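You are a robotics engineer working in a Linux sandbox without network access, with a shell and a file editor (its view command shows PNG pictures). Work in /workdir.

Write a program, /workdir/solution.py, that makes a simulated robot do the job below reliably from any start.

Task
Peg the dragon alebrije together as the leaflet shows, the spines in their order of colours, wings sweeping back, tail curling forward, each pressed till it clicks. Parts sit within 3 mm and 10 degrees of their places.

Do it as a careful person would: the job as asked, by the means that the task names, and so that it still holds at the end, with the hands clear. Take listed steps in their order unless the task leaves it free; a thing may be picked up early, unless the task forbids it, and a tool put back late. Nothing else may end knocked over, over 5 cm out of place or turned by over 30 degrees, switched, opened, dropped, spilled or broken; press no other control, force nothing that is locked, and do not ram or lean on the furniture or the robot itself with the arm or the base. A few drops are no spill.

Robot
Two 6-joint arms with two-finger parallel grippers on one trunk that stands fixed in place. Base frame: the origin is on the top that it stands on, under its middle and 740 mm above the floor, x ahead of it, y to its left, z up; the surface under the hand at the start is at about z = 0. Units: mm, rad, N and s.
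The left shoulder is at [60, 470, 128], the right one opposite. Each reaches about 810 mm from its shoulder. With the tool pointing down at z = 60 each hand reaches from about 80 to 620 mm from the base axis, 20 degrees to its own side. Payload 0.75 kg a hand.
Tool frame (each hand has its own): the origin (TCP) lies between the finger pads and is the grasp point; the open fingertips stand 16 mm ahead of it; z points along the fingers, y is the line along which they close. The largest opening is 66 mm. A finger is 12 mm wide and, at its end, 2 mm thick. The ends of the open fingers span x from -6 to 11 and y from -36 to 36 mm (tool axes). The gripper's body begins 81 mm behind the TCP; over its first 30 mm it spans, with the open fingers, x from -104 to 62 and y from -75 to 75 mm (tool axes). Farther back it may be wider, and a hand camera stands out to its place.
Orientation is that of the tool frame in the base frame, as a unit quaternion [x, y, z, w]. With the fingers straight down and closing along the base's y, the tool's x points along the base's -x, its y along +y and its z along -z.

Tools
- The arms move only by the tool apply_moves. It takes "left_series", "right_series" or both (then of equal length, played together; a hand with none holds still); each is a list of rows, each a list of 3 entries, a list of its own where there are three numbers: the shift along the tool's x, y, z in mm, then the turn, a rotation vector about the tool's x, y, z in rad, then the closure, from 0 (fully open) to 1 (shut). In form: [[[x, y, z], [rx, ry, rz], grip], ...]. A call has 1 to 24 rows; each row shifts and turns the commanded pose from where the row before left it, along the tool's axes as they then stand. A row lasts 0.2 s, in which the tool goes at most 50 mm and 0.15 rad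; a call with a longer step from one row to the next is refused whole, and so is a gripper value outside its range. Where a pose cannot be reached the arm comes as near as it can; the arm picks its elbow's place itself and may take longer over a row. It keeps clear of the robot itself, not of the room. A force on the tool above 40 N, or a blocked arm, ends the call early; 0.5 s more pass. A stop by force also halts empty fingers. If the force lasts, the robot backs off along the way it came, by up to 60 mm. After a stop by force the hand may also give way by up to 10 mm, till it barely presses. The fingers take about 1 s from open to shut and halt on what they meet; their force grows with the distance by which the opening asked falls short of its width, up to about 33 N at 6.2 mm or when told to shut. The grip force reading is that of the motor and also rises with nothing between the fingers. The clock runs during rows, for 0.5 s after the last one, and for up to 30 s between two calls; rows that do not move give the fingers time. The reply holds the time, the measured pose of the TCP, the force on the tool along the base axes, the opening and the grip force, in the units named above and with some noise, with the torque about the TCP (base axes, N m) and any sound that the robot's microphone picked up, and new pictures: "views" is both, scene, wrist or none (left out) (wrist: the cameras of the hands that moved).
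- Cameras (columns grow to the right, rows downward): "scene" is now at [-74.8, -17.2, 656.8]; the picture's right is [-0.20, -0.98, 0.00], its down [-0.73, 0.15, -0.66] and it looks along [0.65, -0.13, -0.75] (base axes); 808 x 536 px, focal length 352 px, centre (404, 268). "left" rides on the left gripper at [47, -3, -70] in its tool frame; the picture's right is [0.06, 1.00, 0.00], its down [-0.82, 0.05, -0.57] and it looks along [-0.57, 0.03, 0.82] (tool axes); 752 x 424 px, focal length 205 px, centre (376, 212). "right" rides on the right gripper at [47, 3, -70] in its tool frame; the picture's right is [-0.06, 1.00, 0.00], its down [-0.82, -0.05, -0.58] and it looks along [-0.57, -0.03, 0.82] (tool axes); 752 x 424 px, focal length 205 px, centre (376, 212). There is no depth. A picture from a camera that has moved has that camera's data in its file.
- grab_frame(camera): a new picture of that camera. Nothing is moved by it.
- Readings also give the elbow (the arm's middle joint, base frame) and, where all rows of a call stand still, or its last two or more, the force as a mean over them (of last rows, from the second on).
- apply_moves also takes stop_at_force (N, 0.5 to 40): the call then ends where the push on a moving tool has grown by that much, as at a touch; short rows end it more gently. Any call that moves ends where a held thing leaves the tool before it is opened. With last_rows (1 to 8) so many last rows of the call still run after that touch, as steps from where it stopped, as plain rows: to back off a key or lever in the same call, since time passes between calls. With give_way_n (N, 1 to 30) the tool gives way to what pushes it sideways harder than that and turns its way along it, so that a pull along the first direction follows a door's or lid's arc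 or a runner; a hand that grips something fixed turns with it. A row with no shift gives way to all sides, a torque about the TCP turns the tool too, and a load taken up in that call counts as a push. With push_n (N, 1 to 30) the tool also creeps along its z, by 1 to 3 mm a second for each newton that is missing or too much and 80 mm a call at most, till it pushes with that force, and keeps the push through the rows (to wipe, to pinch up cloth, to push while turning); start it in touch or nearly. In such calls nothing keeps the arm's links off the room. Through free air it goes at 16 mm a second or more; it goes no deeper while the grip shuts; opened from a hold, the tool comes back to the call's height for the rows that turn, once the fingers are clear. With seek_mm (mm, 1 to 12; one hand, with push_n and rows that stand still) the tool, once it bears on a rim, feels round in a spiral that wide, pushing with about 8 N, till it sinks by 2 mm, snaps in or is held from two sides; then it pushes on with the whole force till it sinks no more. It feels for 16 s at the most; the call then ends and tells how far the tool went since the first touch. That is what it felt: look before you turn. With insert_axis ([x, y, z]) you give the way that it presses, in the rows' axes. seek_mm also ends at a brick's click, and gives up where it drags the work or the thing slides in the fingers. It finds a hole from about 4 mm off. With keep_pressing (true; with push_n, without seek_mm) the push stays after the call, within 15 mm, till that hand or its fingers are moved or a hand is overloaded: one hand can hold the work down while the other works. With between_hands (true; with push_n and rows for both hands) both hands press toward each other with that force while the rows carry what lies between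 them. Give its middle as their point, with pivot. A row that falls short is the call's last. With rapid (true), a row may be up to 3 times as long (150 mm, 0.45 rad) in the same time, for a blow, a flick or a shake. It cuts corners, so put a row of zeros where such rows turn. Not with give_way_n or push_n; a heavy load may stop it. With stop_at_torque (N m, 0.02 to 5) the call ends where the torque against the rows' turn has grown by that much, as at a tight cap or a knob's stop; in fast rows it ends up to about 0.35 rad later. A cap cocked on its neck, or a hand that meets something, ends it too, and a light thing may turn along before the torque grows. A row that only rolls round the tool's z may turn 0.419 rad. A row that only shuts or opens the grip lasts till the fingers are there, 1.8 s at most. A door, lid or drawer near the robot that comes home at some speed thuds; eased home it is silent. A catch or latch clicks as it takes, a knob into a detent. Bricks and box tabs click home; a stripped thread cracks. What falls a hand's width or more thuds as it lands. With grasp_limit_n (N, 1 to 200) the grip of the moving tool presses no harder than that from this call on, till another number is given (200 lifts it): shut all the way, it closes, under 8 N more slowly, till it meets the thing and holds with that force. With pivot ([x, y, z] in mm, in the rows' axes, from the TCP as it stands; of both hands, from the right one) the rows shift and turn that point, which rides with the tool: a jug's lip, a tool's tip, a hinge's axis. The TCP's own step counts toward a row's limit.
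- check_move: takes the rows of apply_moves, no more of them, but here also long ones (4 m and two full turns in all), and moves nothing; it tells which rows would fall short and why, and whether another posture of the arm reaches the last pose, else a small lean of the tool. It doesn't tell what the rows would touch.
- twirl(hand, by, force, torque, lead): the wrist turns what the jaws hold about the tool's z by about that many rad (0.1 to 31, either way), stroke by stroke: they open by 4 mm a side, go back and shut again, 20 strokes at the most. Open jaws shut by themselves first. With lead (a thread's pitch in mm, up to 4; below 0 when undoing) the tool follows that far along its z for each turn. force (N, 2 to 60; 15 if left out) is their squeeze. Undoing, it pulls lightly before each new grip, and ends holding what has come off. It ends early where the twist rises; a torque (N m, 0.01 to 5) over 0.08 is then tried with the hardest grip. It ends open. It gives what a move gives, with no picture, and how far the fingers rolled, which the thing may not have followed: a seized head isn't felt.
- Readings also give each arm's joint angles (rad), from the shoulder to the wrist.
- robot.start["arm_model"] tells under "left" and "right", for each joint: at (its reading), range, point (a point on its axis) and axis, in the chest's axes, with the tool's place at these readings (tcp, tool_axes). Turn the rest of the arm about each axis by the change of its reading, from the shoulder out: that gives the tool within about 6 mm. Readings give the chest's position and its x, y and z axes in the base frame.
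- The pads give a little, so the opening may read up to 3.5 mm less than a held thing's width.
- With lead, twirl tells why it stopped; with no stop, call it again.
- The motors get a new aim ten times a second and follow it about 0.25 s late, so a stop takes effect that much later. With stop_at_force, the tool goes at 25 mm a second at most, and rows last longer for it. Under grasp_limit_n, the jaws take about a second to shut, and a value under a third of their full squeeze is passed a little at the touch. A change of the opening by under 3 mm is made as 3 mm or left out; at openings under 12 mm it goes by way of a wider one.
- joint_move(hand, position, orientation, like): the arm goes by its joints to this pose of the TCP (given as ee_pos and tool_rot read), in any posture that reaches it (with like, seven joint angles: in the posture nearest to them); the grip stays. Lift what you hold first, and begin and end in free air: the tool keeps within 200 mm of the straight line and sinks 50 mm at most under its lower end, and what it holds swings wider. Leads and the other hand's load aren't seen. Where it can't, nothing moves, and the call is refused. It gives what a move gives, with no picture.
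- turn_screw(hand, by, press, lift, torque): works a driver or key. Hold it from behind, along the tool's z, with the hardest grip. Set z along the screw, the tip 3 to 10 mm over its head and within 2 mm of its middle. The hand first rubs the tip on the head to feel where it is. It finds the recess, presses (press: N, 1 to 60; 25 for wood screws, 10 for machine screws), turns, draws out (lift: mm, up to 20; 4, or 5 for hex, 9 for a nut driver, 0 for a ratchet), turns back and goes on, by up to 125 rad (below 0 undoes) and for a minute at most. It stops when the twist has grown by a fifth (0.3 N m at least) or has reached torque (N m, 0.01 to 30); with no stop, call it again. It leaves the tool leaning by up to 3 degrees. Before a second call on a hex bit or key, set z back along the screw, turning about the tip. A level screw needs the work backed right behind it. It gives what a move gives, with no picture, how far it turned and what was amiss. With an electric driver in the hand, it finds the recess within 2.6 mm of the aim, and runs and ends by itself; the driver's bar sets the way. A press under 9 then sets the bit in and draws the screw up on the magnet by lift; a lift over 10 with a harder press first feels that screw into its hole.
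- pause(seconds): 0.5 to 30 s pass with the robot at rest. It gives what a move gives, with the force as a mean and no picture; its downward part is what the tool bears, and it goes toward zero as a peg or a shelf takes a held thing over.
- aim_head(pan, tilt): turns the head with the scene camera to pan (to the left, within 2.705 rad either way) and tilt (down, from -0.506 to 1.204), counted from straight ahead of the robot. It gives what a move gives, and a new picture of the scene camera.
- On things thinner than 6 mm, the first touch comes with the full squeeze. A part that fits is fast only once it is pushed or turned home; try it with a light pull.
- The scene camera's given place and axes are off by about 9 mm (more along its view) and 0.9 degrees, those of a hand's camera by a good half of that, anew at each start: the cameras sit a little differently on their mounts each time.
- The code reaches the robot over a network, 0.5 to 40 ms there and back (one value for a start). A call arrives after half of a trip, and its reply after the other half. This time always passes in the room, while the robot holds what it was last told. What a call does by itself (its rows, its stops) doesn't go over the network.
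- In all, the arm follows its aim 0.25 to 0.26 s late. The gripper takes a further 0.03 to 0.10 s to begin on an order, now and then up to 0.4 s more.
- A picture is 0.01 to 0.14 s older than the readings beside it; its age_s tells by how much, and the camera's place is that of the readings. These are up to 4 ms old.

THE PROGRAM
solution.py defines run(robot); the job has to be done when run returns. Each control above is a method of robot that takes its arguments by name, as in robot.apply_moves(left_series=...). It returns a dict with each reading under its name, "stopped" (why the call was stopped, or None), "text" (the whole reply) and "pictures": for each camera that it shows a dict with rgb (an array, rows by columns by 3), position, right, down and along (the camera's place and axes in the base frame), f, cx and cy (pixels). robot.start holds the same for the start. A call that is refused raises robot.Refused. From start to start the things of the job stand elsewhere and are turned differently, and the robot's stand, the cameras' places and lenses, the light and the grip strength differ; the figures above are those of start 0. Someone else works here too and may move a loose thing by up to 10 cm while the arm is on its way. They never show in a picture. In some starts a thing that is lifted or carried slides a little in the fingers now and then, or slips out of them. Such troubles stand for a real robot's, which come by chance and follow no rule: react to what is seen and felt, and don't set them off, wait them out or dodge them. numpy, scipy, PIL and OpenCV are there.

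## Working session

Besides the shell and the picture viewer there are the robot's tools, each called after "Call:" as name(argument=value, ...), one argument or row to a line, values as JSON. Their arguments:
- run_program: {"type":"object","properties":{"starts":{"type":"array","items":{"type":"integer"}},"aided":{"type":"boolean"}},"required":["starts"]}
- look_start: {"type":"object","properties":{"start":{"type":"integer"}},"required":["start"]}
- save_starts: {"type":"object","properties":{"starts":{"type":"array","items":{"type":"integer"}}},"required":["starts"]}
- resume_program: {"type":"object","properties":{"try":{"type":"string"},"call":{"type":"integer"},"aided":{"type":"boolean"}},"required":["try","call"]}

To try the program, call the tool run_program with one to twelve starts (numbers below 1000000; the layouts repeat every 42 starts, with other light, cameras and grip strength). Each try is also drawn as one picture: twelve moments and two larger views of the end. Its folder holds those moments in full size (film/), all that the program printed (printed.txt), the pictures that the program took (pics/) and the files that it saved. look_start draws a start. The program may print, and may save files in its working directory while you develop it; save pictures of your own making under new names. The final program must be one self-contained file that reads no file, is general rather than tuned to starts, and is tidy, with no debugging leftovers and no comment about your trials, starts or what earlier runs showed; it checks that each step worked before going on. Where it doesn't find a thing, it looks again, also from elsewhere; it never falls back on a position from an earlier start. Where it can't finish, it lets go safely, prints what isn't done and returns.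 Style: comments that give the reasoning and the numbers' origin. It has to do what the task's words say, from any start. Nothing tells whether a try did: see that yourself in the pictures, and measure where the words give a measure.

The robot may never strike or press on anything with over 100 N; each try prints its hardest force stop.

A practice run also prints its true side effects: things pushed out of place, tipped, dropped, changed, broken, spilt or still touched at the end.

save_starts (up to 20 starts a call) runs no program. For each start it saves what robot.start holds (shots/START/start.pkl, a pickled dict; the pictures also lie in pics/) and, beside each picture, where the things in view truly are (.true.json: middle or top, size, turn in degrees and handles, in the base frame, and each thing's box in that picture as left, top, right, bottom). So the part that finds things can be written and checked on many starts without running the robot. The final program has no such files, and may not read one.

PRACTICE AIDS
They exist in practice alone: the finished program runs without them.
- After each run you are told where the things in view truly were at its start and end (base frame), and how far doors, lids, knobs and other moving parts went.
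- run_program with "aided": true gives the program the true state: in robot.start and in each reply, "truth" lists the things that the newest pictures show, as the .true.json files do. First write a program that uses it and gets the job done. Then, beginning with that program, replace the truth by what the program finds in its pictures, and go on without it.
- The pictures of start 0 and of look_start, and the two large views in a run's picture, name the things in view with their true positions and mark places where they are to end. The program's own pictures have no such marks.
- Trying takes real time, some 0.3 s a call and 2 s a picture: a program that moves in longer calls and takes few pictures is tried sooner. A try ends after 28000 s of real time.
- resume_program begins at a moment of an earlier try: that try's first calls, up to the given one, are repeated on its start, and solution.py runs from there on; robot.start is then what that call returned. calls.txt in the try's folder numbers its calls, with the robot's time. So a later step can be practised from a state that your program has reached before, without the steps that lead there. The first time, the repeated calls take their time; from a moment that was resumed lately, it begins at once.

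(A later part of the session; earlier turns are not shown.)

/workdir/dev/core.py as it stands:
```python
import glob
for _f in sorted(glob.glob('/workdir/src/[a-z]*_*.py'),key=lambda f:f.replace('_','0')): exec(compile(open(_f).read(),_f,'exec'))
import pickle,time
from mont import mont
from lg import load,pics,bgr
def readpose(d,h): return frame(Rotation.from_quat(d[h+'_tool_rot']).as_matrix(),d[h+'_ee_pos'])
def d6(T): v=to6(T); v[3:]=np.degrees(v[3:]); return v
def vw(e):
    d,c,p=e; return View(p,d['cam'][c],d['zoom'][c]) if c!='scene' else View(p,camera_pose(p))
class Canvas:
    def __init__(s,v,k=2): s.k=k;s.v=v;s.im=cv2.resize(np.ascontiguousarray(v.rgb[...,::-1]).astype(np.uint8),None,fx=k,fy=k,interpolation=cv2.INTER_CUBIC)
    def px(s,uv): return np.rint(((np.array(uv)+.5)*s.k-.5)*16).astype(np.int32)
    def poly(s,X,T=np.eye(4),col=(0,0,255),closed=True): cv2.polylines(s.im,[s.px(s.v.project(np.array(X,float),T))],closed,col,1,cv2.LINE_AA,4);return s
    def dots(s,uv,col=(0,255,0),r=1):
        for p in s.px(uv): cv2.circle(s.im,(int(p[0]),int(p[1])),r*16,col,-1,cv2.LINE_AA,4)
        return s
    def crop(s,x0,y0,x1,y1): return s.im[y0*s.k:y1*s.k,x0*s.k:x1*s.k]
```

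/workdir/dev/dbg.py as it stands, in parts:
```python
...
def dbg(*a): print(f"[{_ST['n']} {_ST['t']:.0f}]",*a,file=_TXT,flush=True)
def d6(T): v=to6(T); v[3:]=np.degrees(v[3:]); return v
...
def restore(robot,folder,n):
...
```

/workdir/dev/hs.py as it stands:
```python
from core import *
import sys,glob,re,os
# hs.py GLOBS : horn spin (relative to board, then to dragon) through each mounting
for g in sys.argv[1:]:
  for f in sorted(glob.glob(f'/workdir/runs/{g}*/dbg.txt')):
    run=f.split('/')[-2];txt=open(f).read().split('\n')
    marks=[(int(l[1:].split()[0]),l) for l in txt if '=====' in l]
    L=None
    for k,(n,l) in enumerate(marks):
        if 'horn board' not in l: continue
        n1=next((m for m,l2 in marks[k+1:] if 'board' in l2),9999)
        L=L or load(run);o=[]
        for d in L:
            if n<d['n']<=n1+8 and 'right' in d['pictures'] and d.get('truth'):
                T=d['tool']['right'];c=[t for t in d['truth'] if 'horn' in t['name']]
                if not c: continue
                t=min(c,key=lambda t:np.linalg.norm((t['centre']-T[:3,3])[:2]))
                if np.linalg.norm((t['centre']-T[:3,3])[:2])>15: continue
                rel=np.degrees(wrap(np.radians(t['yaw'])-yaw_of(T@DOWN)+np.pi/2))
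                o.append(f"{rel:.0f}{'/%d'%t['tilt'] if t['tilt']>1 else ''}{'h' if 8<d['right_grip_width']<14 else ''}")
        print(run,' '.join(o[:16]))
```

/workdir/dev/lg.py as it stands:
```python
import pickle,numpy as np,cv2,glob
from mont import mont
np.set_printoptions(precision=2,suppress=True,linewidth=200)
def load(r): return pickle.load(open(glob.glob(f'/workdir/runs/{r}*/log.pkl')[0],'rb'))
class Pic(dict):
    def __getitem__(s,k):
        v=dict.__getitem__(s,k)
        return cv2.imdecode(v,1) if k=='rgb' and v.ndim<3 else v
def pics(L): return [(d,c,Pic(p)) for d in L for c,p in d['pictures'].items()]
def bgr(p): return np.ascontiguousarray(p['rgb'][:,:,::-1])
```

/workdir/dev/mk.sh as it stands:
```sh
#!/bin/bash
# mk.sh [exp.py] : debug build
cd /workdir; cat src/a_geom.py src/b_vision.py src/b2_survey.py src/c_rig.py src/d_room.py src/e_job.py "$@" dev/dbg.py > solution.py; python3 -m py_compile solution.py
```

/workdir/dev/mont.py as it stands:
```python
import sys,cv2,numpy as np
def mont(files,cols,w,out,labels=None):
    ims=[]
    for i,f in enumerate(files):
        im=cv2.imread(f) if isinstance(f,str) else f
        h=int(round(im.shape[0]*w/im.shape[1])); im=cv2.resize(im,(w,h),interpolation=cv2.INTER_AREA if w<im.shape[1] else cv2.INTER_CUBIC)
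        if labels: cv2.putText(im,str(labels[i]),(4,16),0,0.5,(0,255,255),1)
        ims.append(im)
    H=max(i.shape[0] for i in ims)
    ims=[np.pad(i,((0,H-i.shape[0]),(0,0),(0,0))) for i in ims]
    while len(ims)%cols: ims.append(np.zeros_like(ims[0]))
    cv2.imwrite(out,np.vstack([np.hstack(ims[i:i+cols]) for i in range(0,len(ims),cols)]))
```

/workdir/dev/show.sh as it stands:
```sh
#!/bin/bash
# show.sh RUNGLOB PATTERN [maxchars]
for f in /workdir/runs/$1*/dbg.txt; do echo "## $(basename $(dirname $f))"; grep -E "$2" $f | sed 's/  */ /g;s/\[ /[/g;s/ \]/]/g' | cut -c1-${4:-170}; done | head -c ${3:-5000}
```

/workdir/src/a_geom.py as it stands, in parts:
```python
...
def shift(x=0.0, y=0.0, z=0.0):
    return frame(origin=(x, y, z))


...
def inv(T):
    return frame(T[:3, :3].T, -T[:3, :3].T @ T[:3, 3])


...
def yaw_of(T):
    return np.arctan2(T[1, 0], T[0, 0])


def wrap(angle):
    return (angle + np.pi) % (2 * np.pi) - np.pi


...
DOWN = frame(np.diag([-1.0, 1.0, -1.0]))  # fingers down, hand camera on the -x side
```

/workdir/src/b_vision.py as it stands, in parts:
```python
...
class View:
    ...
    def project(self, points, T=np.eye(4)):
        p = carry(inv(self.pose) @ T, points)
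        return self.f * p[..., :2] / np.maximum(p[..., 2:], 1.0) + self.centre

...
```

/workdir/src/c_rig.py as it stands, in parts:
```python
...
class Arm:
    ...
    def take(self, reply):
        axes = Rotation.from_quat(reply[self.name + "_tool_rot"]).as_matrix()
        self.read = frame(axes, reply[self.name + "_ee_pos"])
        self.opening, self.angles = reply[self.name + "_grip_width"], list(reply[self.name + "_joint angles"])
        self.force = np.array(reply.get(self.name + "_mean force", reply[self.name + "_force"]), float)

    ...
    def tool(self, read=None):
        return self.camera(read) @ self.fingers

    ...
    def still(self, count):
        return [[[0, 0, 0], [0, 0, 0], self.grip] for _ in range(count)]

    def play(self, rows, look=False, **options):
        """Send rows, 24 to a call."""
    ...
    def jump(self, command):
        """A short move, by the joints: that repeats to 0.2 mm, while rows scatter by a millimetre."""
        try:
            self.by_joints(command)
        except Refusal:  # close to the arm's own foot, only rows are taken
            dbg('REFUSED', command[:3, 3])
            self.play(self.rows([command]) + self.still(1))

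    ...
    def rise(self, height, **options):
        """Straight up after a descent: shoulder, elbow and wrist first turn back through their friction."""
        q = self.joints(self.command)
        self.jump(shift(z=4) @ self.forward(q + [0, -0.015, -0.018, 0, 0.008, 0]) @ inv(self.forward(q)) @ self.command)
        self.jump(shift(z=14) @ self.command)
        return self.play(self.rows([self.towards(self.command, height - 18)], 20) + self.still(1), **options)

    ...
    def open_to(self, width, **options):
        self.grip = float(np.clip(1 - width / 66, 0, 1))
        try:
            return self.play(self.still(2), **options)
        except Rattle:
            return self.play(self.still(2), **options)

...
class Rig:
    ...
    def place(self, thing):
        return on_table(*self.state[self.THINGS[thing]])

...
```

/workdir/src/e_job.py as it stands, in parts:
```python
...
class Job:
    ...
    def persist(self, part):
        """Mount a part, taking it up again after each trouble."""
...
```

Call:
run_program(
  starts=[40,36,33,41,0,1,2,3,4,5,6,13],
  aided=true,
)

```text
start 40: the program ran to its end; ended at 855 s after 582 calls; force stops 0; side effects: none; picture: runs/047_start40/film.png
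truly, at the start (base frame, mm): dragon body middle [232.0, 41.0, 62.0], turned 147.0 degrees; red spine middle [263.0, 423.0, 28.0], turned -100.0 degrees; orange spine middle [199.0, 408.0, 31.0], turned -100.0 degrees; yellow spine middle [246.0, 324.0, 34.0], turned -100.0 degrees; green spine middle [182.0, 310.0, 35.0], turned -100.0 degrees; blue spine middle [208.0, 458.0, 34.0], turned -100.0 degrees; purple spine middle [254.0, 374.0, 31.0], turned -100.0 degrees; pink spine middle [191.0, 359.0, 28.0], turned -100.0 degrees; white horn middle [177.0, -262.0, 34.0], turned -126.0 degrees; yellow ear middle [235.0, -180.0, 39.0], turned -126.0 degrees; orange wing middle [249.0, -230.0, 56.0], turned -126.0 degrees; white horn middle [148.0, -302.0, 34.0], turned -126.0 degrees; yellow ear middle [206.0, -221.0, 39.0], turned -126.0 degrees; orange wing middle [281.0, -253.0, 56.0], turned -126.0 degrees; green tail middle [205.0, -334.0, 63.0], turned -126.0 degrees; spine drying board middle [225.0, 379.0, 9.0], turned -100.0 degrees
truly, at the end (base frame, mm): dragon body middle [231.0, -10.0, 62.0], turned 157.0 degrees; red spine middle [265.0, -25.0, 96.0], turned 157.0 degrees; orange spine middle [243.0, -15.0, 101.0], turned 157.0 degrees; yellow spine middle [220.0, -6.0, 104.0], turned 156.0 degrees; green spine middle [198.0, 4.0, 105.0], turned 157.0 degrees; blue spine middle [175.0, 14.0, 103.0], turned 157.0 degrees; purple spine middle [153.0, 23.0, 99.0], turned 157.0 degrees; pink spine middle [130.0, 33.0, 94.0], turned 157.0 degrees; white horn middle [337.0, -71.0, 137.0], turned 160.0 degrees; yellow ear middle [301.0, -63.0, 145.0], turned 157.0 degrees; orange wing middle [227.0, 23.0, 125.0], turned 156.0 degrees; white horn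 middle [348.0, -46.0, 137.0], turned 163.0 degrees; yellow ear middle [317.0, -26.0, 145.0], turned 156.0 degrees; orange wing middle [204.0, -30.0, 125.0], turned 157.0 degrees; green tail middle [89.0, 51.0, 124.0], turned 157.0 degrees; spine drying board middle [242.0, 378.0, 9.0], turned -100.0 degrees
All parts have clicked home.

start 36: the program ran to its end; ended at 910 s after 621 calls; force stops 0; side effects: none; picture: runs/047_start36/film.png
truly, at the start (base frame, mm): dragon body middle [239.0, -75.0, 62.0], turned -4.0 degrees; red spine middle [504.0, 242.0, 28.0], turned -120.0 degrees; orange spine middle [439.0, 251.0, 31.0], turned -120.0 degrees; yellow spine middle [453.0, 156.0, 34.0], turned -120.0 degrees; green spine middle [389.0, 164.0, 35.0], turned -120.0 degrees; blue spine middle [465.0, 294.0, 34.0], turned -120.0 degrees; purple spine middle [478.0, 199.0, 31.0], turned -120.0 degrees; pink spine middle [414.0, 207.0, 28.0], turned -120.0 degrees; white horn middle [270.0, -496.0, 34.0], turned -76.0 degrees; yellow ear middle [246.0, -399.0, 39.0], turned -76.0 degrees; orange wing middle [292.0, -420.0, 56.0], turned -76.0 degrees; white horn middle [282.0, -544.0, 34.0], turned -76.0 degrees; yellow ear middle [258.0, -447.0, 39.0], turned -76.0 degrees; orange wing middle [331.0, -411.0, 56.0], turned -76.0 degrees; green tail middle [343.0, -521.0, 63.0], turned -76.0 degrees; spine drying board middle [453.0, 214.0, 9.0], turned -120.0 degrees
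truly, at the end (base frame, mm): dragon body middle [119.0, -116.0, 62.0], turned 63.0 degrees; red spine middle [102.0, -150.0, 96.0], turned 63.0 degrees; orange spine middle [113.0, -128.0, 101.0], turned 63.0 degrees; yellow spine middle [124.0, -106.0, 104.0], turned 63.0 degrees; green spine middle [135.0, -84.0, 105.0], turned 63.0 degrees; blue spine middle [146.0, -62.0, 103.0], turned 63.0 degrees; purple spine middle [157.0, -40.0, 99.0], turned 63.0 degrees; pink spine middle [168.0, -19.0, 94.0], turned 63.0 degrees; white horn middle [52.0, -218.0, 137.0], turned 62.0 degrees; yellow ear middle [62.0, -183.0, 145.0], turned 63.0 degrees; orange wing middle [152.0, -115.0, 125.0], turned 63.0 degrees; white horn middle [76.0, -231.0, 137.0], turned 64.0 degrees; yellow ear middle [98.0, -201.0, 145.0], turned 63.0 degrees; orange wing middle [100.0, -88.0, 125.0], turned 63.0 degrees; green tail middle [189.0, 22.0, 124.0], turned 63.0 degrees; wing drying board middle [306.0, -460.0, 9.0], turned -77.0 degrees
All parts have clicked home.

start 33: the program ran to its end; ended at 804 s after 565 calls; force stops 0; side effects: none; picture: runs/047_start33/film.png
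truly, at the start (base frame, mm): dragon body middle [203.0, -15.0, 62.0], turned 66.0 degrees; red spine middle [382.0, 374.0, 28.0], turned -114.0 degrees; orange spine middle [317.0, 376.0, 31.0], turned -114.0 degrees; yellow spine middle [342.0, 283.0, 34.0], turned -114.0 degrees; green spine middle [277.0, 284.0, 35.0], turned -114.0 degrees; blue spine middle [337.0, 421.0, 34.0], turned -114.0 degrees; purple spine middle [362.0, 329.0, 31.0], turned -114.0 degrees; pink spine middle [297.0, 330.0, 28.0], turned -114.0 degrees; white horn middle [197.0, -360.0, 34.0], turned -67.0 degrees; yellow ear middle [159.0, -268.0, 39.0], turned -67.0 degrees; orange wing middle [208.0, -282.0, 56.0], turned -67.0 degrees; white horn middle [216.0, -407.0, 34.0], turned -67.0 degrees; yellow ear middle [178.0, -314.0, 39.0], turned -67.0 degrees; orange wing middle [245.0, -267.0, 56.0], turned -67.0 degrees; green tail middle [274.0, -374.0, 63.0], turned -67.0 degrees; leaflet middle [580.0, -36.0, 133.0], turned -93.0 degrees
truly, at the end (base frame, mm): dragon body middle [166.0, -108.0, 62.0], turned 36.0 degrees; red spine middle [135.0, -130.0, 96.0], turned 36.0 degrees; orange spine middle [155.0, -115.0, 101.0], turned 36.0 degrees; yellow spine middle [175.0, -101.0, 104.0], turned 36.0 degrees; green spine middle [195.0, -87.0, 105.0], turned 36.0 degrees; blue spine middle [215.0, -72.0, 103.0], turned 36.0 degrees; purple spine middle [235.0, -58.0, 99.0], turned 36.0 degrees; pink spine middle [254.0, -44.0, 94.0], turned 36.0 degrees; white horn middle [59.0, -168.0, 137.0], turned 35.0 degrees; yellow ear middle [85.0, -141.0, 145.0], turned 36.0 degrees; orange wing middle [196.0, -121.0, 125.0], turned 36.0 degrees; white horn middle [75.0,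 -190.0, 137.0], turned 36.0 degrees; yellow ear middle [108.0, -174.0, 145.0], turned 36.0 degrees; orange wing middle [162.0, -75.0, 125.0], turned 35.0 degrees; green tail middle [291.0, -17.0, 124.0], turned 36.0 degrees; spine drying board middle [341.0, 338.0, 9.0], turned -114.0 degrees
All parts have clicked home.

start 41: the program ran to its end; ended at 871 s after 591 calls; force stops 0; side effects: none; picture: runs/047_start41/film.png
truly, at the start (base frame, mm): dragon body middle [221.0, -112.0, 62.0], turned -69.0 degrees; red spine middle [411.0, 265.0, 28.0], turned -103.0 degrees; orange spine middle [347.0, 254.0, 31.0], turned -103.0 degrees; yellow spine middle [389.0, 168.0, 34.0], turned -103.0 degrees; green spine middle [325.0, 156.0, 35.0], turned -103.0 degrees; blue spine middle [358.0, 303.0, 34.0], turned -103.0 degrees; purple spine middle [400.0, 216.0, 31.0], turned -103.0 degrees; pink spine middle [336.0, 205.0, 28.0], turned -103.0 degrees; white horn middle [273.0, -438.0, 34.0], turned -115.0 degrees; yellow ear middle [316.0, -348.0, 39.0], turned -115.0 degrees; orange wing middle [338.0, -394.0, 56.0], turned -115.0 degrees; white horn middle [251.0, -483.0, 34.0], turned -115.0 degrees; yellow ear middle [294.0, -393.0, 39.0], turned -115.0 degrees; orange wing middle [374.0, -411.0, 56.0], turned -115.0 degrees; green tail middle [313.0, -504.0, 63.0], turned -115.0 degrees; wing drying board middle [315.0, -431.0, 9.0], turned -115.0 degrees
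truly, at the end (base frame, mm): dragon body middle [260.0, -67.0, 62.0], turned 167.0 degrees; red spine middle [296.0, -76.0, 96.0], turned 167.0 degrees; orange spine middle [273.0, -70.0, 101.0], turned 167.0 degrees; yellow spine middle [249.0, -65.0, 104.0], turned 167.0 degrees; green spine middle [225.0, -59.0, 105.0], turned 167.0 degrees; blue spine middle [201.0, -54.0, 103.0], turned 167.0 degrees; purple spine middle [177.0, -48.0, 99.0], turned 167.0 degrees; pink spine middle [153.0, -43.0, 94.0], turned 167.0 degrees; white horn middle [375.0, -108.0, 137.0], turned -180.0 degrees; yellow ear middle [339.0, -106.0, 145.0], turned 167.0 degrees; orange wing middle [250.0, -35.0, 125.0], turned 167.0 degrees; white horn middle [381.0, -81.0, 137.0], turned -175.0 degrees; yellow ear middle [348.0, -67.0, 145.0], turned 167.0 degrees; orange wing middle [237.0, -92.0, 125.0], turned 167.0 degrees; green tail middle [109.0, -32.0, 124.0], turned 167.0 degrees; wing drying board middle [318.0, -428.0, 9.0], turned -115.0 degrees
All parts have clicked home.

start 0: the program ran to its end; ended at 815 s after 579 calls; force stops 0; side effects: none; picture: runs/047_start0/film.png
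truly, at the start (base frame, mm): dragon body middle [364.0, -81.0, 62.0], turned 84.0 degrees; red spine middle [256.0, 303.0, 28.0], turned -65.0 degrees; orange spine middle [212.0, 256.0, 31.0], turned -65.0 degrees; yellow spine middle [298.0, 213.0, 34.0], turned -65.0 degrees; green spine middle [254.0, 165.0, 35.0], turned -65.0 degrees; blue spine middle [191.0, 301.0, 34.0], turned -65.0 degrees; purple spine middle [277.0, 258.0, 31.0], turned -65.0 degrees; pink spine middle [233.0, 210.0, 28.0], turned -65.0 degrees; white horn middle [274.0, -416.0, 34.0], turned -75.0 degrees; yellow ear middle [247.0, -319.0, 39.0], turned -75.0 degrees; orange wing middle [295.0, -340.0, 56.0], turned -75.0 degrees; white horn middle [287.0, -464.0, 34.0], turned -75.0 degrees; yellow ear middle [261.0, -367.0, 39.0], turned -75.0 degrees; orange wing middle [333.0, -329.0, 56.0], turned -75.0 degrees; green tail middle [348.0, -439.0, 63.0], turned -75.0 degrees; wing drying board middle [301.0, -382.0, 9.0], turned -75.0 degrees
truly, at the end (base frame, mm): dragon body middle [172.0, -89.0, 62.0], turned 50.0 degrees; red spine middle [148.0, -118.0, 96.0], turned 50.0 degrees; orange spine middle [163.0, -99.0, 101.0], turned 50.0 degrees; yellow spine middle [179.0, -80.0, 104.0], turned 50.0 degrees; green spine middle [195.0, -61.0, 105.0], turned 50.0 degrees; blue spine middle [211.0, -43.0, 103.0], turned 50.0 degrees; purple spine middle [227.0, -24.0, 99.0], turned 50.0 degrees; pink spine middle [242.0, -5.0, 94.0], turned 50.0 degrees; white horn middle [83.0, -173.0, 137.0], turned 42.0 degrees; yellow ear middle [101.0, -141.0, 145.0], turned 50.0 degrees; orange wing middle [205.0, -95.0, 125.0], turned 50.0 degrees; white horn middle [104.0, -190.0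, 137.0], turned 42.0 degrees; yellow ear middle [132.0, -167.0, 145.0], turned 50.0 degrees; orange wing middle [160.0, -58.0, 125.0], turned 50.0 degrees; green tail middle [272.0, 30.0, 124.0], turned 50.0 degrees; wing drying board middle [303.0, -382.0, 9.0], turned -75.0 degrees
All parts have clicked home.

start 1: the program ran to its end; ended at 866 s after 604 calls; force stops 0; side effects: none; picture: runs/047_start1/film.png
truly, at the start (base frame, mm): dragon body middle [179.0, 27.0, 62.0], turned -81.0 degrees; red spine middle [268.0, 387.0, 28.0], turned -92.0 degrees; orange spine middle [207.0, 364.0, 31.0], turned -92.0 degrees; yellow spine middle [265.0, 287.0, 34.0], turned -92.0 degrees; green spine middle [204.0, 264.0, 35.0], turned -92.0 degrees; blue spine middle [209.0, 414.0, 34.0], turned -92.0 degrees; purple spine middle [266.0, 337.0, 31.0], turned -92.0 degrees; pink spine middle [205.0, 314.0, 28.0], turned -92.0 degrees; white horn middle [434.0, -317.0, 34.0], turned -68.0 degrees; yellow ear middle [396.0, -225.0, 39.0], turned -68.0 degrees; orange wing middle [445.0, -240.0, 56.0], turned -68.0 degrees; white horn middle [453.0, -364.0, 34.0], turned -68.0 degrees; yellow ear middle [415.0, -271.0, 39.0], turned -68.0 degrees; orange wing middle [482.0, -224.0, 56.0], turned -68.0 degrees; green tail middle [510.0, -332.0, 63.0], turned -68.0 degrees; spine drying board middle [236.0, 338.0, 9.0], turned -92.0 degrees
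truly, at the end (base frame, mm): dragon body middle [127.0, -116.0, 62.0], turned 56.0 degrees; red spine middle [106.0, -147.0, 96.0], turned 55.0 degrees; orange spine middle [120.0, -127.0, 101.0], turned 56.0 degrees; yellow spine middle [133.0, -107.0, 104.0], turned 57.0 degrees; green spine middle [147.0, -87.0, 105.0], turned 56.0 degrees; blue spine middle [161.0, -67.0, 103.0], turned 56.0 degrees; purple spine middle [175.0, -46.0, 99.0], turned 56.0 degrees; pink spine middle [189.0, -26.0, 94.0], turned 56.0 degrees; white horn middle [47.0, -209.0, 137.0], turned 78.0 degrees; yellow ear middle [62.0, -176.0, 145.0], turned 55.0 degrees; orange wing middle [160.0, -119.0, 125.0], turned 56.0 degrees; white horn middle [70.0, -224.0, 137.0], turned 49.0 degrees; yellow ear middle [95.0, -198.0, 145.0], turned 56.0 degrees; orange wing middle [112.0, -86.0, 125.0], turned 56.0 degrees; green tail middle [214.0, 11.0, 124.0], turned 55.0 degrees; spine drying board middle [253.0, 333.0, 9.0], turned -91.0 degrees
All parts have clicked home.

start 2: the program ran to its end; ended at 836 s after 562 calls; force stops 0; side effects: none; picture: runs/047_start2/film.png
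truly, at the start (base frame, mm): dragon body middle [203.0, -167.0, 62.0], turned 176.0 degrees; red spine middle [314.0, 269.0, 28.0], turned -76.0 degrees; orange spine middle [262.0, 231.0, 31.0], turned -76.0 degrees; yellow spine middle [338.0, 172.0, 34.0], turned -76.0 degrees; green spine middle [286.0, 133.0, 35.0], turned -76.0 degrees; blue spine middle [250.0, 279.0, 34.0], turned -76.0 degrees; purple spine middle [326.0, 221.0, 31.0], turned -76.0 degrees; pink spine middle [274.0, 182.0, 28.0], turned -76.0 degrees; white horn middle [279.0, -418.0, 34.0], turned -74.0 degrees; yellow ear middle [251.0, -322.0, 39.0], turned -74.0 degrees; orange wing middle [299.0, -342.0, 56.0], turned -74.0 degrees; white horn middle [292.0, -466.0, 34.0], turned -74.0 degrees; yellow ear middle [265.0, -370.0, 39.0], turned -74.0 degrees; orange wing middle [337.0, -331.0, 56.0], turned -74.0 degrees; green tail middle [353.0, -441.0, 63.0], turned -74.0 degrees; wing drying board middle [305.0, -384.0, 9.0], turned -74.0 degrees
truly, at the end (base frame, mm): dragon body middle [222.0, -92.0, 62.0], turned 135.0 degrees; red spine middle [248.0, -118.0, 96.0], turned 135.0 degrees; orange spine middle [231.0, -101.0, 101.0], turned 135.0 degrees; yellow spine middle [214.0, -84.0, 104.0], turned 135.0 degrees; green spine middle [197.0, -66.0, 105.0], turned 135.0 degrees; blue spine middle [179.0, -49.0, 103.0], turned 135.0 degrees; purple spine middle [162.0, -31.0, 99.0], turned 135.0 degrees; pink spine middle [145.0, -14.0, 94.0], turned 135.0 degrees; white horn middle [298.0, -187.0, 137.0], turned 123.0 degrees; yellow ear middle [268.0, -166.0, 145.0], turned 135.0 degrees; orange wing middle [231.0, -60.0, 125.0], turned 135.0 degrees; white horn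 middle [317.0, -168.0, 137.0], turned 135.0 degrees; yellow ear middle [297.0, -138.0, 145.0], turned 135.0 degrees; orange wing middle [190.0, -100.0, 125.0], turned 135.0 degrees; green tail middle [113.0, 18.0, 124.0], turned 135.0 degrees; wing drying board middle [307.0, -381.0, 9.0], turned -74.0 degrees
All parts have clicked home.

start 3: the program ran to its end; ended at 855 s after 579 calls; force stops 0; side effects: none; picture: runs/047_start3/film.png
truly, at the start (base frame, mm): dragon body middle [241.0, -11.0, 62.0], turned -166.0 degrees; red spine middle [277.0, 299.0, 28.0], turned -76.0 degrees; orange spine middle [225.0, 260.0, 31.0], turned -76.0 degrees; yellow spine middle [301.0, 202.0, 34.0], turned -76.0 degrees; green spine middle [249.0, 163.0, 35.0], turned -76.0 degrees; blue spine middle [212.0, 308.0, 34.0], turned -76.0 degrees; purple spine middle [289.0, 250.0, 31.0], turned -76.0 degrees; pink spine middle [237.0, 211.0, 28.0], turned -76.0 degrees; white horn middle [209.0, -376.0, 34.0], turned -59.0 degrees; yellow ear middle [158.0, -291.0, 39.0], turned -59.0 degrees; orange wing middle [208.0, -298.0, 56.0], turned -59.0 degrees; white horn middle [235.0, -419.0, 34.0], turned -59.0 degrees; yellow ear middle [183.0, -334.0, 39.0], turned -59.0 degrees; orange wing middle [243.0, -277.0, 56.0], turned -59.0 degrees; green tail middle [287.0, -379.0, 63.0], turned -59.0 degrees; spine drying board middle [260.0, 243.0, 9.0], turned -76.0 degrees
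truly, at the end (base frame, mm): dragon body middle [264.0, -76.0, 62.0], turned 174.0 degrees; red spine middle [302.0, -80.0, 96.0], turned 174.0 degrees; orange spine middle [277.0, -77.0, 101.0], turned 174.0 degrees; yellow spine middle [253.0, -75.0, 104.0], turned 175.0 degrees; green spine middle [228.0, -73.0, 105.0], turned 174.0 degrees; blue spine middle [204.0, -70.0, 103.0], turned 174.0 degrees; purple spine middle [180.0, -68.0, 99.0], turned 173.0 degrees; pink spine middle [155.0, -65.0, 94.0], turned 173.0 degrees; white horn middle [384.0, -101.0, 137.0], turned 174.0 degrees; yellow ear middle [347.0, -104.0, 145.0], turned 174.0 degrees; orange wing middle [251.0, -46.0, 125.0], turned 175.0 degrees; white horn middle [386.0, -75.0, 137.0], turned -179.0 degrees; yellow ear middle [351.0, -65.0, 145.0], turned 175.0 degrees; orange wing middle [245.0, -103.0, 125.0], turned 174.0 degrees; green tail middle [110.0, -61.0, 124.0], turned 175.0 degrees; wing drying board middle [229.0, -330.0, 9.0], turned -58.0 degrees
All parts have clicked home.

start 4: the program ran to its end; ended at 783 s after 541 calls; force stops 0; side effects: none; picture: runs/047_start4/film.png
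truly, at the start (base frame, mm): dragon body middle [240.0, 33.0, 62.0], turned 144.0 degrees; red spine middle [294.0, 367.0, 28.0], turned -119.0 degrees; orange spine middle [229.0, 374.0, 31.0], turned -119.0 degrees; yellow spine middle [245.0, 279.0, 34.0], turned -119.0 degrees; green spine middle [181.0, 286.0, 35.0], turned -119.0 degrees; blue spine middle [253.0, 418.0, 34.0], turned -119.0 degrees; purple spine middle [269.0, 323.0, 31.0], turned -119.0 degrees; pink spine middle [205.0, 330.0, 28.0], turned -119.0 degrees; white horn middle [246.0, -330.0, 34.0], turned -105.0 degrees; yellow ear middle [272.0, -233.0, 39.0], turned -105.0 degrees; orange wing middle [302.0, -275.0, 56.0], turned -105.0 degrees; white horn middle [233.0, -378.0, 34.0], turned -105.0 degrees; yellow ear middle [259.0, -282.0, 39.0], turned -105.0 degrees; orange wing middle [341.0, -285.0, 56.0], turned -105.0 degrees; green tail middle [298.0, -388.0, 63.0], turned -105.0 degrees; leaflet middle [543.0, 118.0, 133.0], turned -96.0 degrees
truly, at the end (base frame, mm): dragon body middle [251.0, -40.0, 62.0], turned 149.0 degrees; red spine middle [283.0, -59.0, 96.0], turned 149.0 degrees; orange spine middle [262.0, -47.0, 101.0], turned 149.0 degrees; yellow spine middle [241.0, -34.0, 104.0], turned 149.0 degrees; green spine middle [220.0, -22.0, 105.0], turned 149.0 degrees; blue spine middle [199.0, -9.0, 103.0], turned 149.0 degrees; purple spine middle [178.0, 3.0, 99.0], turned 149.0 degrees; pink spine middle [157.0, 16.0, 94.0], turned 149.0 degrees; white horn middle [349.0, -114.0, 137.0], turned 149.0 degrees; yellow ear middle [314.0, -101.0, 145.0], turned 149.0 degrees; orange wing middle [252.0, -7.0, 125.0], turned 149.0 degrees; white horn middle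 [362.0, -91.0, 137.0], turned 177.0 degrees; yellow ear middle [335.0, -67.0, 145.0], turned 149.0 degrees; orange wing middle [222.0, -57.0, 125.0], turned 149.0 degrees; green tail middle [118.0, 39.0, 124.0], turned 150.0 degrees; spine drying board middle [245.0, 337.0, 9.0], turned -120.0 degrees
All parts have clicked home.

start 5: the program ran to its end; ended at 898 s after 635 calls; force stops 0; side effects: none; picture: runs/047_start5/film.png
truly, at the start (base frame, mm): dragon body middle [291.0, -23.0, 62.0], turned 79.0 degrees; red spine middle [270.0, 381.0, 28.0], turned -105.0 degrees; orange spine middle [206.0, 372.0, 31.0], turned -105.0 degrees; yellow spine middle [245.0, 284.0, 34.0], turned -105.0 degrees; green spine middle [181.0, 275.0, 35.0], turned -105.0 degrees; blue spine middle [219.0, 420.0, 34.0], turned -105.0 degrees; purple spine middle [258.0, 333.0, 31.0], turned -105.0 degrees; pink spine middle [194.0, 323.0, 28.0], turned -105.0 degrees; white horn middle [224.0, -388.0, 34.0], turned -67.0 degrees; yellow ear middle [186.0, -296.0, 39.0], turned -67.0 degrees; orange wing middle [235.0, -311.0, 56.0], turned -67.0 degrees; white horn middle [244.0, -435.0, 34.0], turned -67.0 degrees; yellow ear middle [205.0, -342.0, 39.0], turned -67.0 degrees; orange wing middle [272.0, -295.0, 56.0], turned -67.0 degrees; green tail middle [301.0, -402.0, 63.0], turned -67.0 degrees; wing drying board middle [247.0, -352.0, 9.0], turned -67.0 degrees
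truly, at the end (base frame, mm): dragon body middle [279.0, -91.0, 62.0], turned 125.0 degrees; red spine middle [301.0, -122.0, 96.0], turned 125.0 degrees; orange spine middle [287.0, -102.0, 101.0], turned 125.0 degrees; yellow spine middle [273.0, -82.0, 104.0], turned 125.0 degrees; green spine middle [258.0, -62.0, 105.0], turned 126.0 degrees; blue spine middle [244.0, -42.0, 103.0], turned 125.0 degrees; purple spine middle [230.0, -22.0, 99.0], turned 126.0 degrees; pink spine middle [216.0, -2.0, 94.0], turned 125.0 degrees; white horn middle [339.0, -198.0, 137.0], turned 129.0 degrees; yellow ear middle [312.0, -173.0, 145.0], turned 125.0 degrees; orange wing middle [293.0, -61.0, 125.0], turned 125.0 degrees; white horn middle [361.0, -183.0, 137.0], turned 128.0 degrees; yellow ear middle [345.0, -149.0, 145.0], turned 125.0 degrees; orange wing middle [246.0, -95.0, 125.0], turned 125.0 degrees; green tail middle [190.0, 35.0, 124.0], turned 125.0 degrees; wing drying board middle [248.0, -349.0, 9.0], turned -66.0 degrees
All parts have clicked home.

start 6: the program ran to its end; ended at 830 s after 557 calls; force stops 0; side effects: none; picture: runs/047_start6/film.png
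truly, at the start (base frame, mm): dragon body middle [296.0, 48.0, 62.0], turned 103.0 degrees; red spine middle [341.0, 402.0, 28.0], turned -87.0 degrees; orange spine middle [283.0, 374.0, 31.0], turned -87.0 degrees; yellow spine middle [347.0, 302.0, 34.0], turned -87.0 degrees; green spine middle [288.0, 274.0, 35.0], turned -87.0 degrees; blue spine middle [280.0, 424.0, 34.0], turned -87.0 degrees; purple spine middle [344.0, 352.0, 31.0], turned -87.0 degrees; pink spine middle [285.0, 324.0, 28.0], turned -87.0 degrees; white horn middle [147.0, -324.0, 34.0], turned -55.0 degrees; yellow ear middle [91.0, -242.0, 39.0], turned -55.0 degrees; orange wing middle [142.0, -246.0, 56.0], turned -55.0 degrees; white horn middle [176.0, -365.0, 34.0], turned -55.0 degrees; yellow ear middle [119.0, -283.0, 39.0], turned -55.0 degrees; orange wing middle [175.0, -223.0, 56.0], turned -55.0 degrees; green tail middle [225.0, -322.0, 63.0], turned -55.0 degrees; spine drying board middle [314.0, 351.0, 9.0], turned -87.0 degrees
truly, at the end (base frame, mm): dragon body middle [317.0, -103.0, 62.0], turned 126.0 degrees; red spine middle [339.0, -134.0, 96.0], turned 126.0 degrees; orange spine middle [324.0, -114.0, 101.0], turned 126.0 degrees; yellow spine middle [310.0, -94.0, 104.0], turned 126.0 degrees; green spine middle [296.0, -74.0, 105.0], turned 126.0 degrees; blue spine middle [281.0, -54.0, 103.0], turned 126.0 degrees; purple spine middle [267.0, -34.0, 99.0], turned 126.0 degrees; pink spine middle [253.0, -14.0, 94.0], turned 126.0 degrees; white horn middle [377.0, -210.0, 137.0], turned 130.0 degrees; yellow ear middle [350.0, -184.0, 145.0], turned 126.0 degrees; orange wing middle [331.0, -73.0, 125.0], turned 126.0 degrees; white horn middle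 [399.0, -194.0, 137.0], turned 132.0 degrees; yellow ear middle [383.0, -161.0, 145.0], turned 126.0 degrees; orange wing middle [283.0, -107.0, 125.0], turned 126.0 degrees; green tail middle [226.0, 22.0, 124.0], turned 126.0 degrees; spine drying board middle [321.0, 350.0, 9.0], turned -87.0 degrees
All parts have clicked home.

start 13: the program ran to its end; ended at 816 s after 561 calls; force stops 0; side effects: none; picture: runs/047_start13/film.png
truly, at the start (base frame, mm): dragon body middle [276.0, 20.0, 62.0], turned -145.0 degrees; red spine middle [371.0, 367.0, 28.0], turned -104.0 degrees; orange spine middle [306.0, 357.0, 31.0], turned -104.0 degrees; yellow spine middle [347.0, 270.0, 34.0], turned -104.0 degrees; green spine middle [283.0, 260.0, 35.0], turned -104.0 degrees; blue spine middle [318.0, 406.0, 34.0], turned -104.0 degrees; purple spine middle [359.0, 318.0, 31.0], turned -104.0 degrees; pink spine middle [294.0, 308.0, 28.0], turned -104.0 degrees; white horn middle [229.0, -349.0, 34.0], turned -55.0 degrees; yellow ear middle [172.0, -267.0, 39.0], turned -55.0 degrees; orange wing middle [223.0, -271.0, 56.0], turned -55.0 degrees; white horn middle [257.0, -390.0, 34.0], turned -55.0 degrees; yellow ear middle [201.0, -308.0, 39.0], turned -55.0 degrees; orange wing middle [256.0, -248.0, 56.0], turned -55.0 degrees; green tail middle [306.0, -347.0, 63.0], turned -55.0 degrees; spine drying board middle [330.0, 326.0, 9.0], turned -104.0 degrees
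truly, at the end (base frame, mm): dragon body middle [264.0, -54.0, 62.0], turned 162.0 degrees; red spine middle [300.0, -65.0, 96.0], turned 162.0 degrees; orange spine middle [277.0, -58.0, 101.0], turned 162.0 degrees; yellow spine middle [253.0, -50.0, 104.0], turned 162.0 degrees; green spine middle [230.0, -42.0, 105.0], turned 162.0 degrees; blue spine middle [207.0, -35.0, 103.0], turned 162.0 degrees; purple spine middle [184.0, -27.0, 99.0], turned 161.0 degrees; pink spine middle [160.0, -19.0, 94.0], turned 162.0 degrees; white horn middle [376.0, -104.0, 137.0], turned 164.0 degrees; yellow ear middle [339.0, -99.0, 145.0], turned 162.0 degrees; orange wing middle [258.0, -21.0, 125.0], turned 162.0 degrees; white horn middle [384.0, -79.0, 137.0], turned 166.0 degrees; yellow ear middle [352.0, -61.0, 145.0], turned 162.0 degrees; orange wing middle [240.0, -76.0, 125.0], turned 161.0 degrees; green tail middle [117.0, -5.0, 124.0], turned 162.0 degrees; spine drying board middle [332.0, 325.0, 9.0], turned -104.0 degrees
All parts have clicked home.
```

```bash
cd /workdir; cd dev; python hs.py 047 | cut -c1-120; python ev.py '047_*' | cut -c1-250 | head -c 2500; cd ..; bash dev/show.sh 047 "TROUBLE|REFUSED|cone" 2000 110
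```

```text
047_start0 -0 0 -0h -0h 0h -0h -8 0 -0 0h
047_start0 0 -0 0h 0h 0h 1h -7
047_start1 -1 -1 -1h -0h 23/2h 23/2h 24 -0 -0
047_start1 -0 -0 1h 1h 0/2h 0/2h -4
047_start13 0 0 -0h -0h -1/2h -0/2h 1 -0 -0
047_start13 -0 -0 1h 0h 0h 0/2h 2
047_start2 -0 -0 -1h -1h -0h -1h -13 -1 -1 -0h
047_start2 -1 -1 -0h -0h -1h -1h -1
047_start3 -0 -0 -0h -1h -0/2h -0/2h 0 -0 0h
047_start3 0 -0 0h -0h -0h -0/2h 6
047_start33 1 1 1h 1h -0h 1h -1 1 1 1h
047_start33 1 1 1h 1h 1h 1h
047_start36 1 0 0h 0h 0/2h 0/2h 0 1 1 1h
047_start36 1 1 1h 1h 0h 1h
047_start4 -0 -0 -0h -0h -0h 0/2h 0 0 -0h
047_start4 0 0 -0h -0h 20/2h 20/2h 27
047_start40 0 -0 1h 1h 1/2h 1/2h 1 0 -0 1h
047_start40 0 -0 1h 0h 1/2h 0/2h 1
047_start41 0 -0 0h -0h -0/2h -0/2h 12 0 0 0h
047_start41 0 0 0h -0h 18/2h 17/2h
047_start5 0 1 0h -0h -0h 1/2h 3 -0 0 1h
047_start5 -0 0 1h 1h 1h 1h
047_start6 -0 -0 -0h -0h 1/2h 1/3h 1 -0 -0 0h
047_start6 -0 -0 0h 0/2h 0/2h 1/2h 5
047_start0 
047_start1 34s red:DRAWN mv12 t0
047_start13 
047_start2 
047_start3 
047_start33 
047_start36 4d cal:right mv54 t0; 5d cal:right mv25 t0; 545d tai:end mv11 t2; 546d tai:end mv17 t0
047_start4 
047_start40 38s red:DRAWN mv9 t0
047_start41 
047_start5 
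047_start6 34w red:DRAWN mv10 t0
## 047_start0
[369 537] cone 7.8 [0.59 3.2 6.03]
[411 592] cone 7.8 [0.73 0.57 3.83]
## 047_start1
[367 545] cone 7.4 [3.35 17.31 3.55]
[416 606] cone 8.2 [2.75 11.19 3.69]
## 047_start13
[321 497] cone 7.8 [8.05 9.13 0.76]
[374 562] cone 7.0 [12.74 15.18 3.79]
## 047_start2
[327 507] cone 7.6 [1.42 2.27 3.57]
[371 567] cone 7.3 [3.16 5.75 3.65]
## 047_start3
[393 594] cone 7.3 [10.32 12.7 2.62]
## 047_start33
[347 509] cone 7.4 [0.84 1.06 3.87]
## 047_start36
[385 592] cone 8.0 [1.05 4.17 0.44]
## 047_start4
[356 527] cone 7.9 [8.73 11.01 2.26]
## 047_start40
[315 494] cone 6.7 [4.61 10.27 2.67]
[368 564] cone 7.8 [7.06 14.32 2.21]
## 047_start41
[365 566] cone 7.8 [10.96 12.01 3.19]
## 047_start5
[343 519] cone 7.2 [1.85 2.64 0.32]
## 047_start6
[313 490] cone 6.8 [5.63 8.36 1.8]
[359 550] cone 6.8 [7.76 11.38 2.65]
```

```bash
cd /workdir/dev; cat > hs2.py <<'E'
from core import *
import sys
ims=[];ids=[]
for run in sys.argv[1:]:
    P=pics(load(run))
    for i,(d,c,p) in enumerate(P):
        if c!='right' or not d.get('truth'): continue
        T=d['tool'][c];hs=[t for t in d['truth'] if 'horn' in t['name']]
        if not hs: continue
        t=min(hs,key=lambda t:np.linalg.norm((t['centre']-T[:3,3])[:2]))
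        if np.linalg.norm((t['centre']-T[:3,3])[:2])>8 or T[2,3]-t['centre'][2]>90: continue
        v=vw((d,c,p));uv=v.project(np.array(t['centre'],float)+[0,0,5]).astype(int)
        im=bgr(p)[max(uv[1]-45,0):uv[1]+45,uv[0]-35:uv[0]+35]
        rel=np.degrees(wrap(np.radians(t['yaw'])-yaw_of(T@DOWN)+np.pi/2))
        ims.append(cv2.resize(im,(280,360),interpolation=cv2.INTER_CUBIC));ids.append(f"{i} h{T[2,3]-t['centre'][2]:.0f} s{rel:.0f}")
print(t['size'],len(ims))
mont(ims[:18],6,280,'/workdir/tmp/m.png',ids[:18])
E
python hs2.py 047_start41
```

```text
[12.0, 12.0, 60.0] 11
```

View /workdir/tmp/m.png

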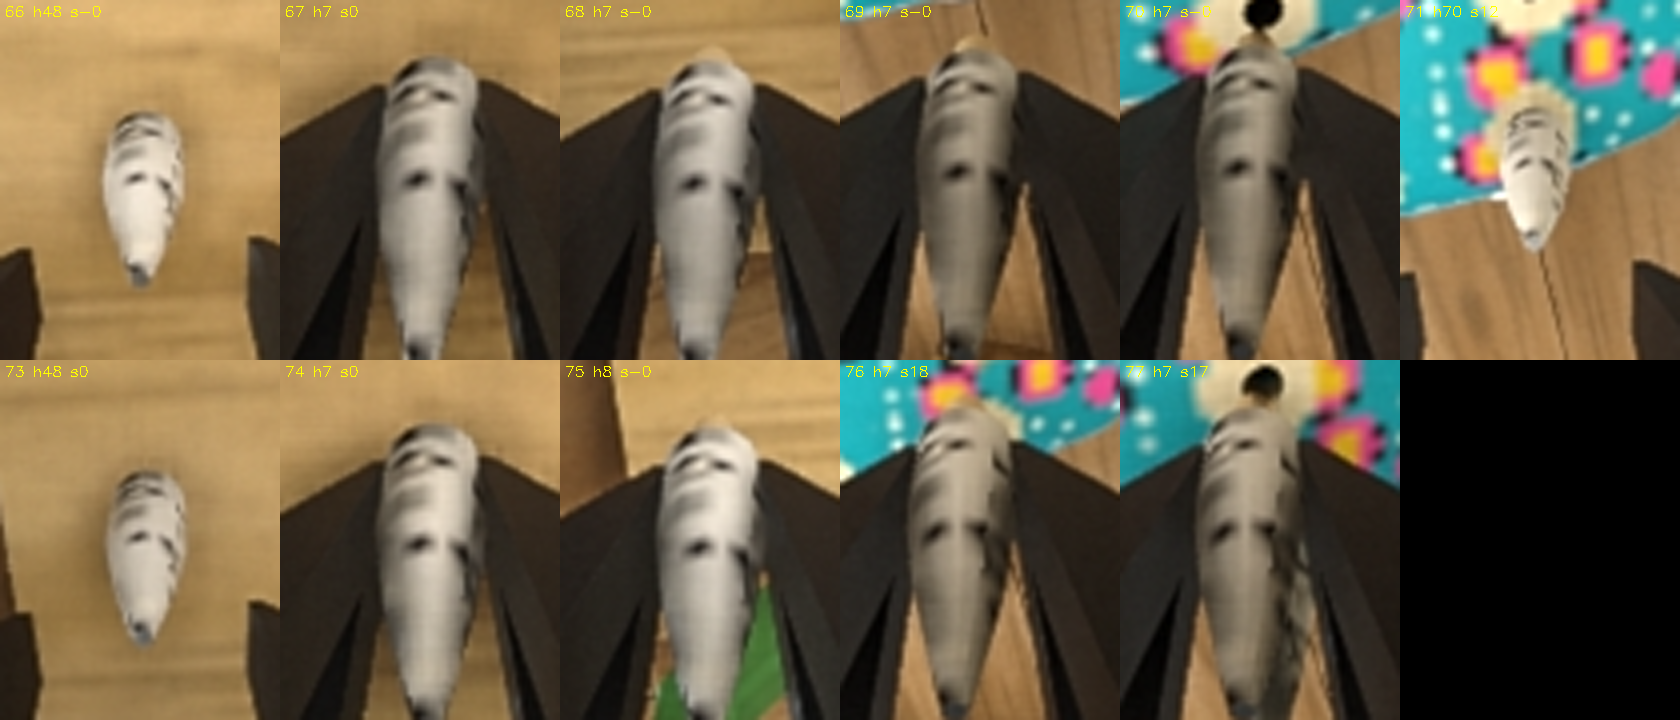

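```bash
cd /workdir; grep "===== horn" runs/047_start{2,0,41}/dbg.txt; cat > dev/r1.py <<'E'
def spin(job,tag):
    rep=job.right.play(job.right.still(1),look=True);T=job.right.tool()
    hs=[t for t in rep['truth'] if 'horn' in t['name']];b=[t for t in rep['truth'] if 'body' in t['name']][0]
    t=min(hs,key=lambda t:np.linalg.norm((t['centre']-T[:3,3])[:2]))
    dbg('SPIN',tag,round(np.degrees(wrap(np.radians(t['yaw']-b['yaw'])))),t['centre'][2],t['tilt'],job.right.force,d6(inv(job.rig.place('dragon'))@T)[:3],job.rig.clicked)
def pig(self,part):
    arm=self.right;spin(self,'in');command,start=arm.command,arm.tool()
    for f in FORCES:
        if self.rig.clicked: break
        arm.play(arm.still(6),push_n=f);spin(self,f'push{f}')
    arm.jump(command @ shift(z=(inv(start) @ arm.tool())[2, 3] + 2));spin(self,'back')
    arm.open_to(34);spin(self,'open')
    part.state, part.hold = "home" if self.rig.clicked else "slot", None
    arm.rise(76);spin(self,'up')
Job.press_in_grip=pig
FORCES=(8,12)
def run(robot):
    job=restore(robot,'047_start2',NN)
    for a in job.rig.arms: a.take(robot.start)
    for p in job.parts[7:9]: job.persist(p);spin(job,'end')
E
n=$(grep "===== horn" runs/047_start2/dbg.txt | head -1 | sed 's/^\[//;s/ .*//'); sed -i "s/NN/$n/" dev/r1.py; echo $n; bash dev/mk.sh dev/r1.py
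```

```text
runs/047_start2/dbg.txt:[278 443] ===== horn board
runs/047_start2/dbg.txt:[334 516] ===== horn board
runs/047_start0/dbg.txt:[302 445] ===== horn board
runs/047_start0/dbg.txt:[377 547] ===== horn board
runs/047_start41/dbg.txt:[262 404] ===== horn board
runs/047_start41/dbg.txt:[374 578] ===== horn board
278
```

Call:
resume_program(
  try="047_start2",
  call=278,
  aided=true,
)

```text
start 2: the program ran to its end; ended at 568 s after 95 calls; force stops 0; side effects: dragon body is still touched; picture: runs/048_start2/film.png
truly, at the start (base frame, mm): dragon body middle [203.0, -167.0, 62.0], turned 176.0 degrees; red spine middle [314.0, 269.0, 28.0], turned -76.0 degrees; orange spine middle [262.0, 231.0, 31.0], turned -76.0 degrees; yellow spine middle [338.0, 172.0, 34.0], turned -76.0 degrees; green spine middle [286.0, 133.0, 35.0], turned -76.0 degrees; blue spine middle [250.0, 279.0, 34.0], turned -76.0 degrees; purple spine middle [326.0, 221.0, 31.0], turned -76.0 degrees; pink spine middle [274.0, 182.0, 28.0], turned -76.0 degrees; white horn middle [279.0, -418.0, 34.0], turned -74.0 degrees; yellow ear middle [251.0, -322.0, 39.0], turned -74.0 degrees; orange wing middle [299.0, -342.0, 56.0], turned -74.0 degrees; white horn middle [292.0, -466.0, 34.0], turned -74.0 degrees; yellow ear middle [265.0, -370.0, 39.0], turned -74.0 degrees; orange wing middle [337.0, -331.0, 56.0], turned -74.0 degrees; green tail middle [353.0, -441.0, 63.0], turned -74.0 degrees; wing drying board middle [305.0, -384.0, 9.0], turned -74.0 degrees
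truly, at the end (base frame, mm): dragon body middle [179.0, 3.0, 62.0], turned 121.0 degrees; red spine middle [198.0, -29.0, 96.0], turned 121.0 degrees; orange spine middle [186.0, -8.0, 101.0], turned 121.0 degrees; yellow spine middle [173.0, 13.0, 104.0], turned 121.0 degrees; green spine middle [161.0, 34.0, 105.0], turned 121.0 degrees; blue spine middle [148.0, 55.0, 103.0], turned 121.0 degrees; purple spine middle [135.0, 76.0, 99.0], turned 121.0 degrees; pink spine middle [123.0, 97.0, 94.0], turned 121.0 degrees; white horn middle [230.0, -108.0, 137.0], turned 97.0 degrees; yellow ear middle [252.0, -322.0, 39.0], turned -73.0 degrees; orange wing middle [299.0, -341.0, 56.0], turned -73.0 degrees; white horn middle [253.0, -94.0, 137.0], turned 123.0 degrees; yellow ear middle [266.0, -370.0, 39.0], turned -73.0 degrees; orange wing middle [337.0, -330.0, 56.0], turned -73.0 degrees; green tail middle [354.0, -440.0, 63.0], turned -73.0 degrees; spine drying board middle [299.0, 211.0, 9.0], turned -76.0 degrees
```

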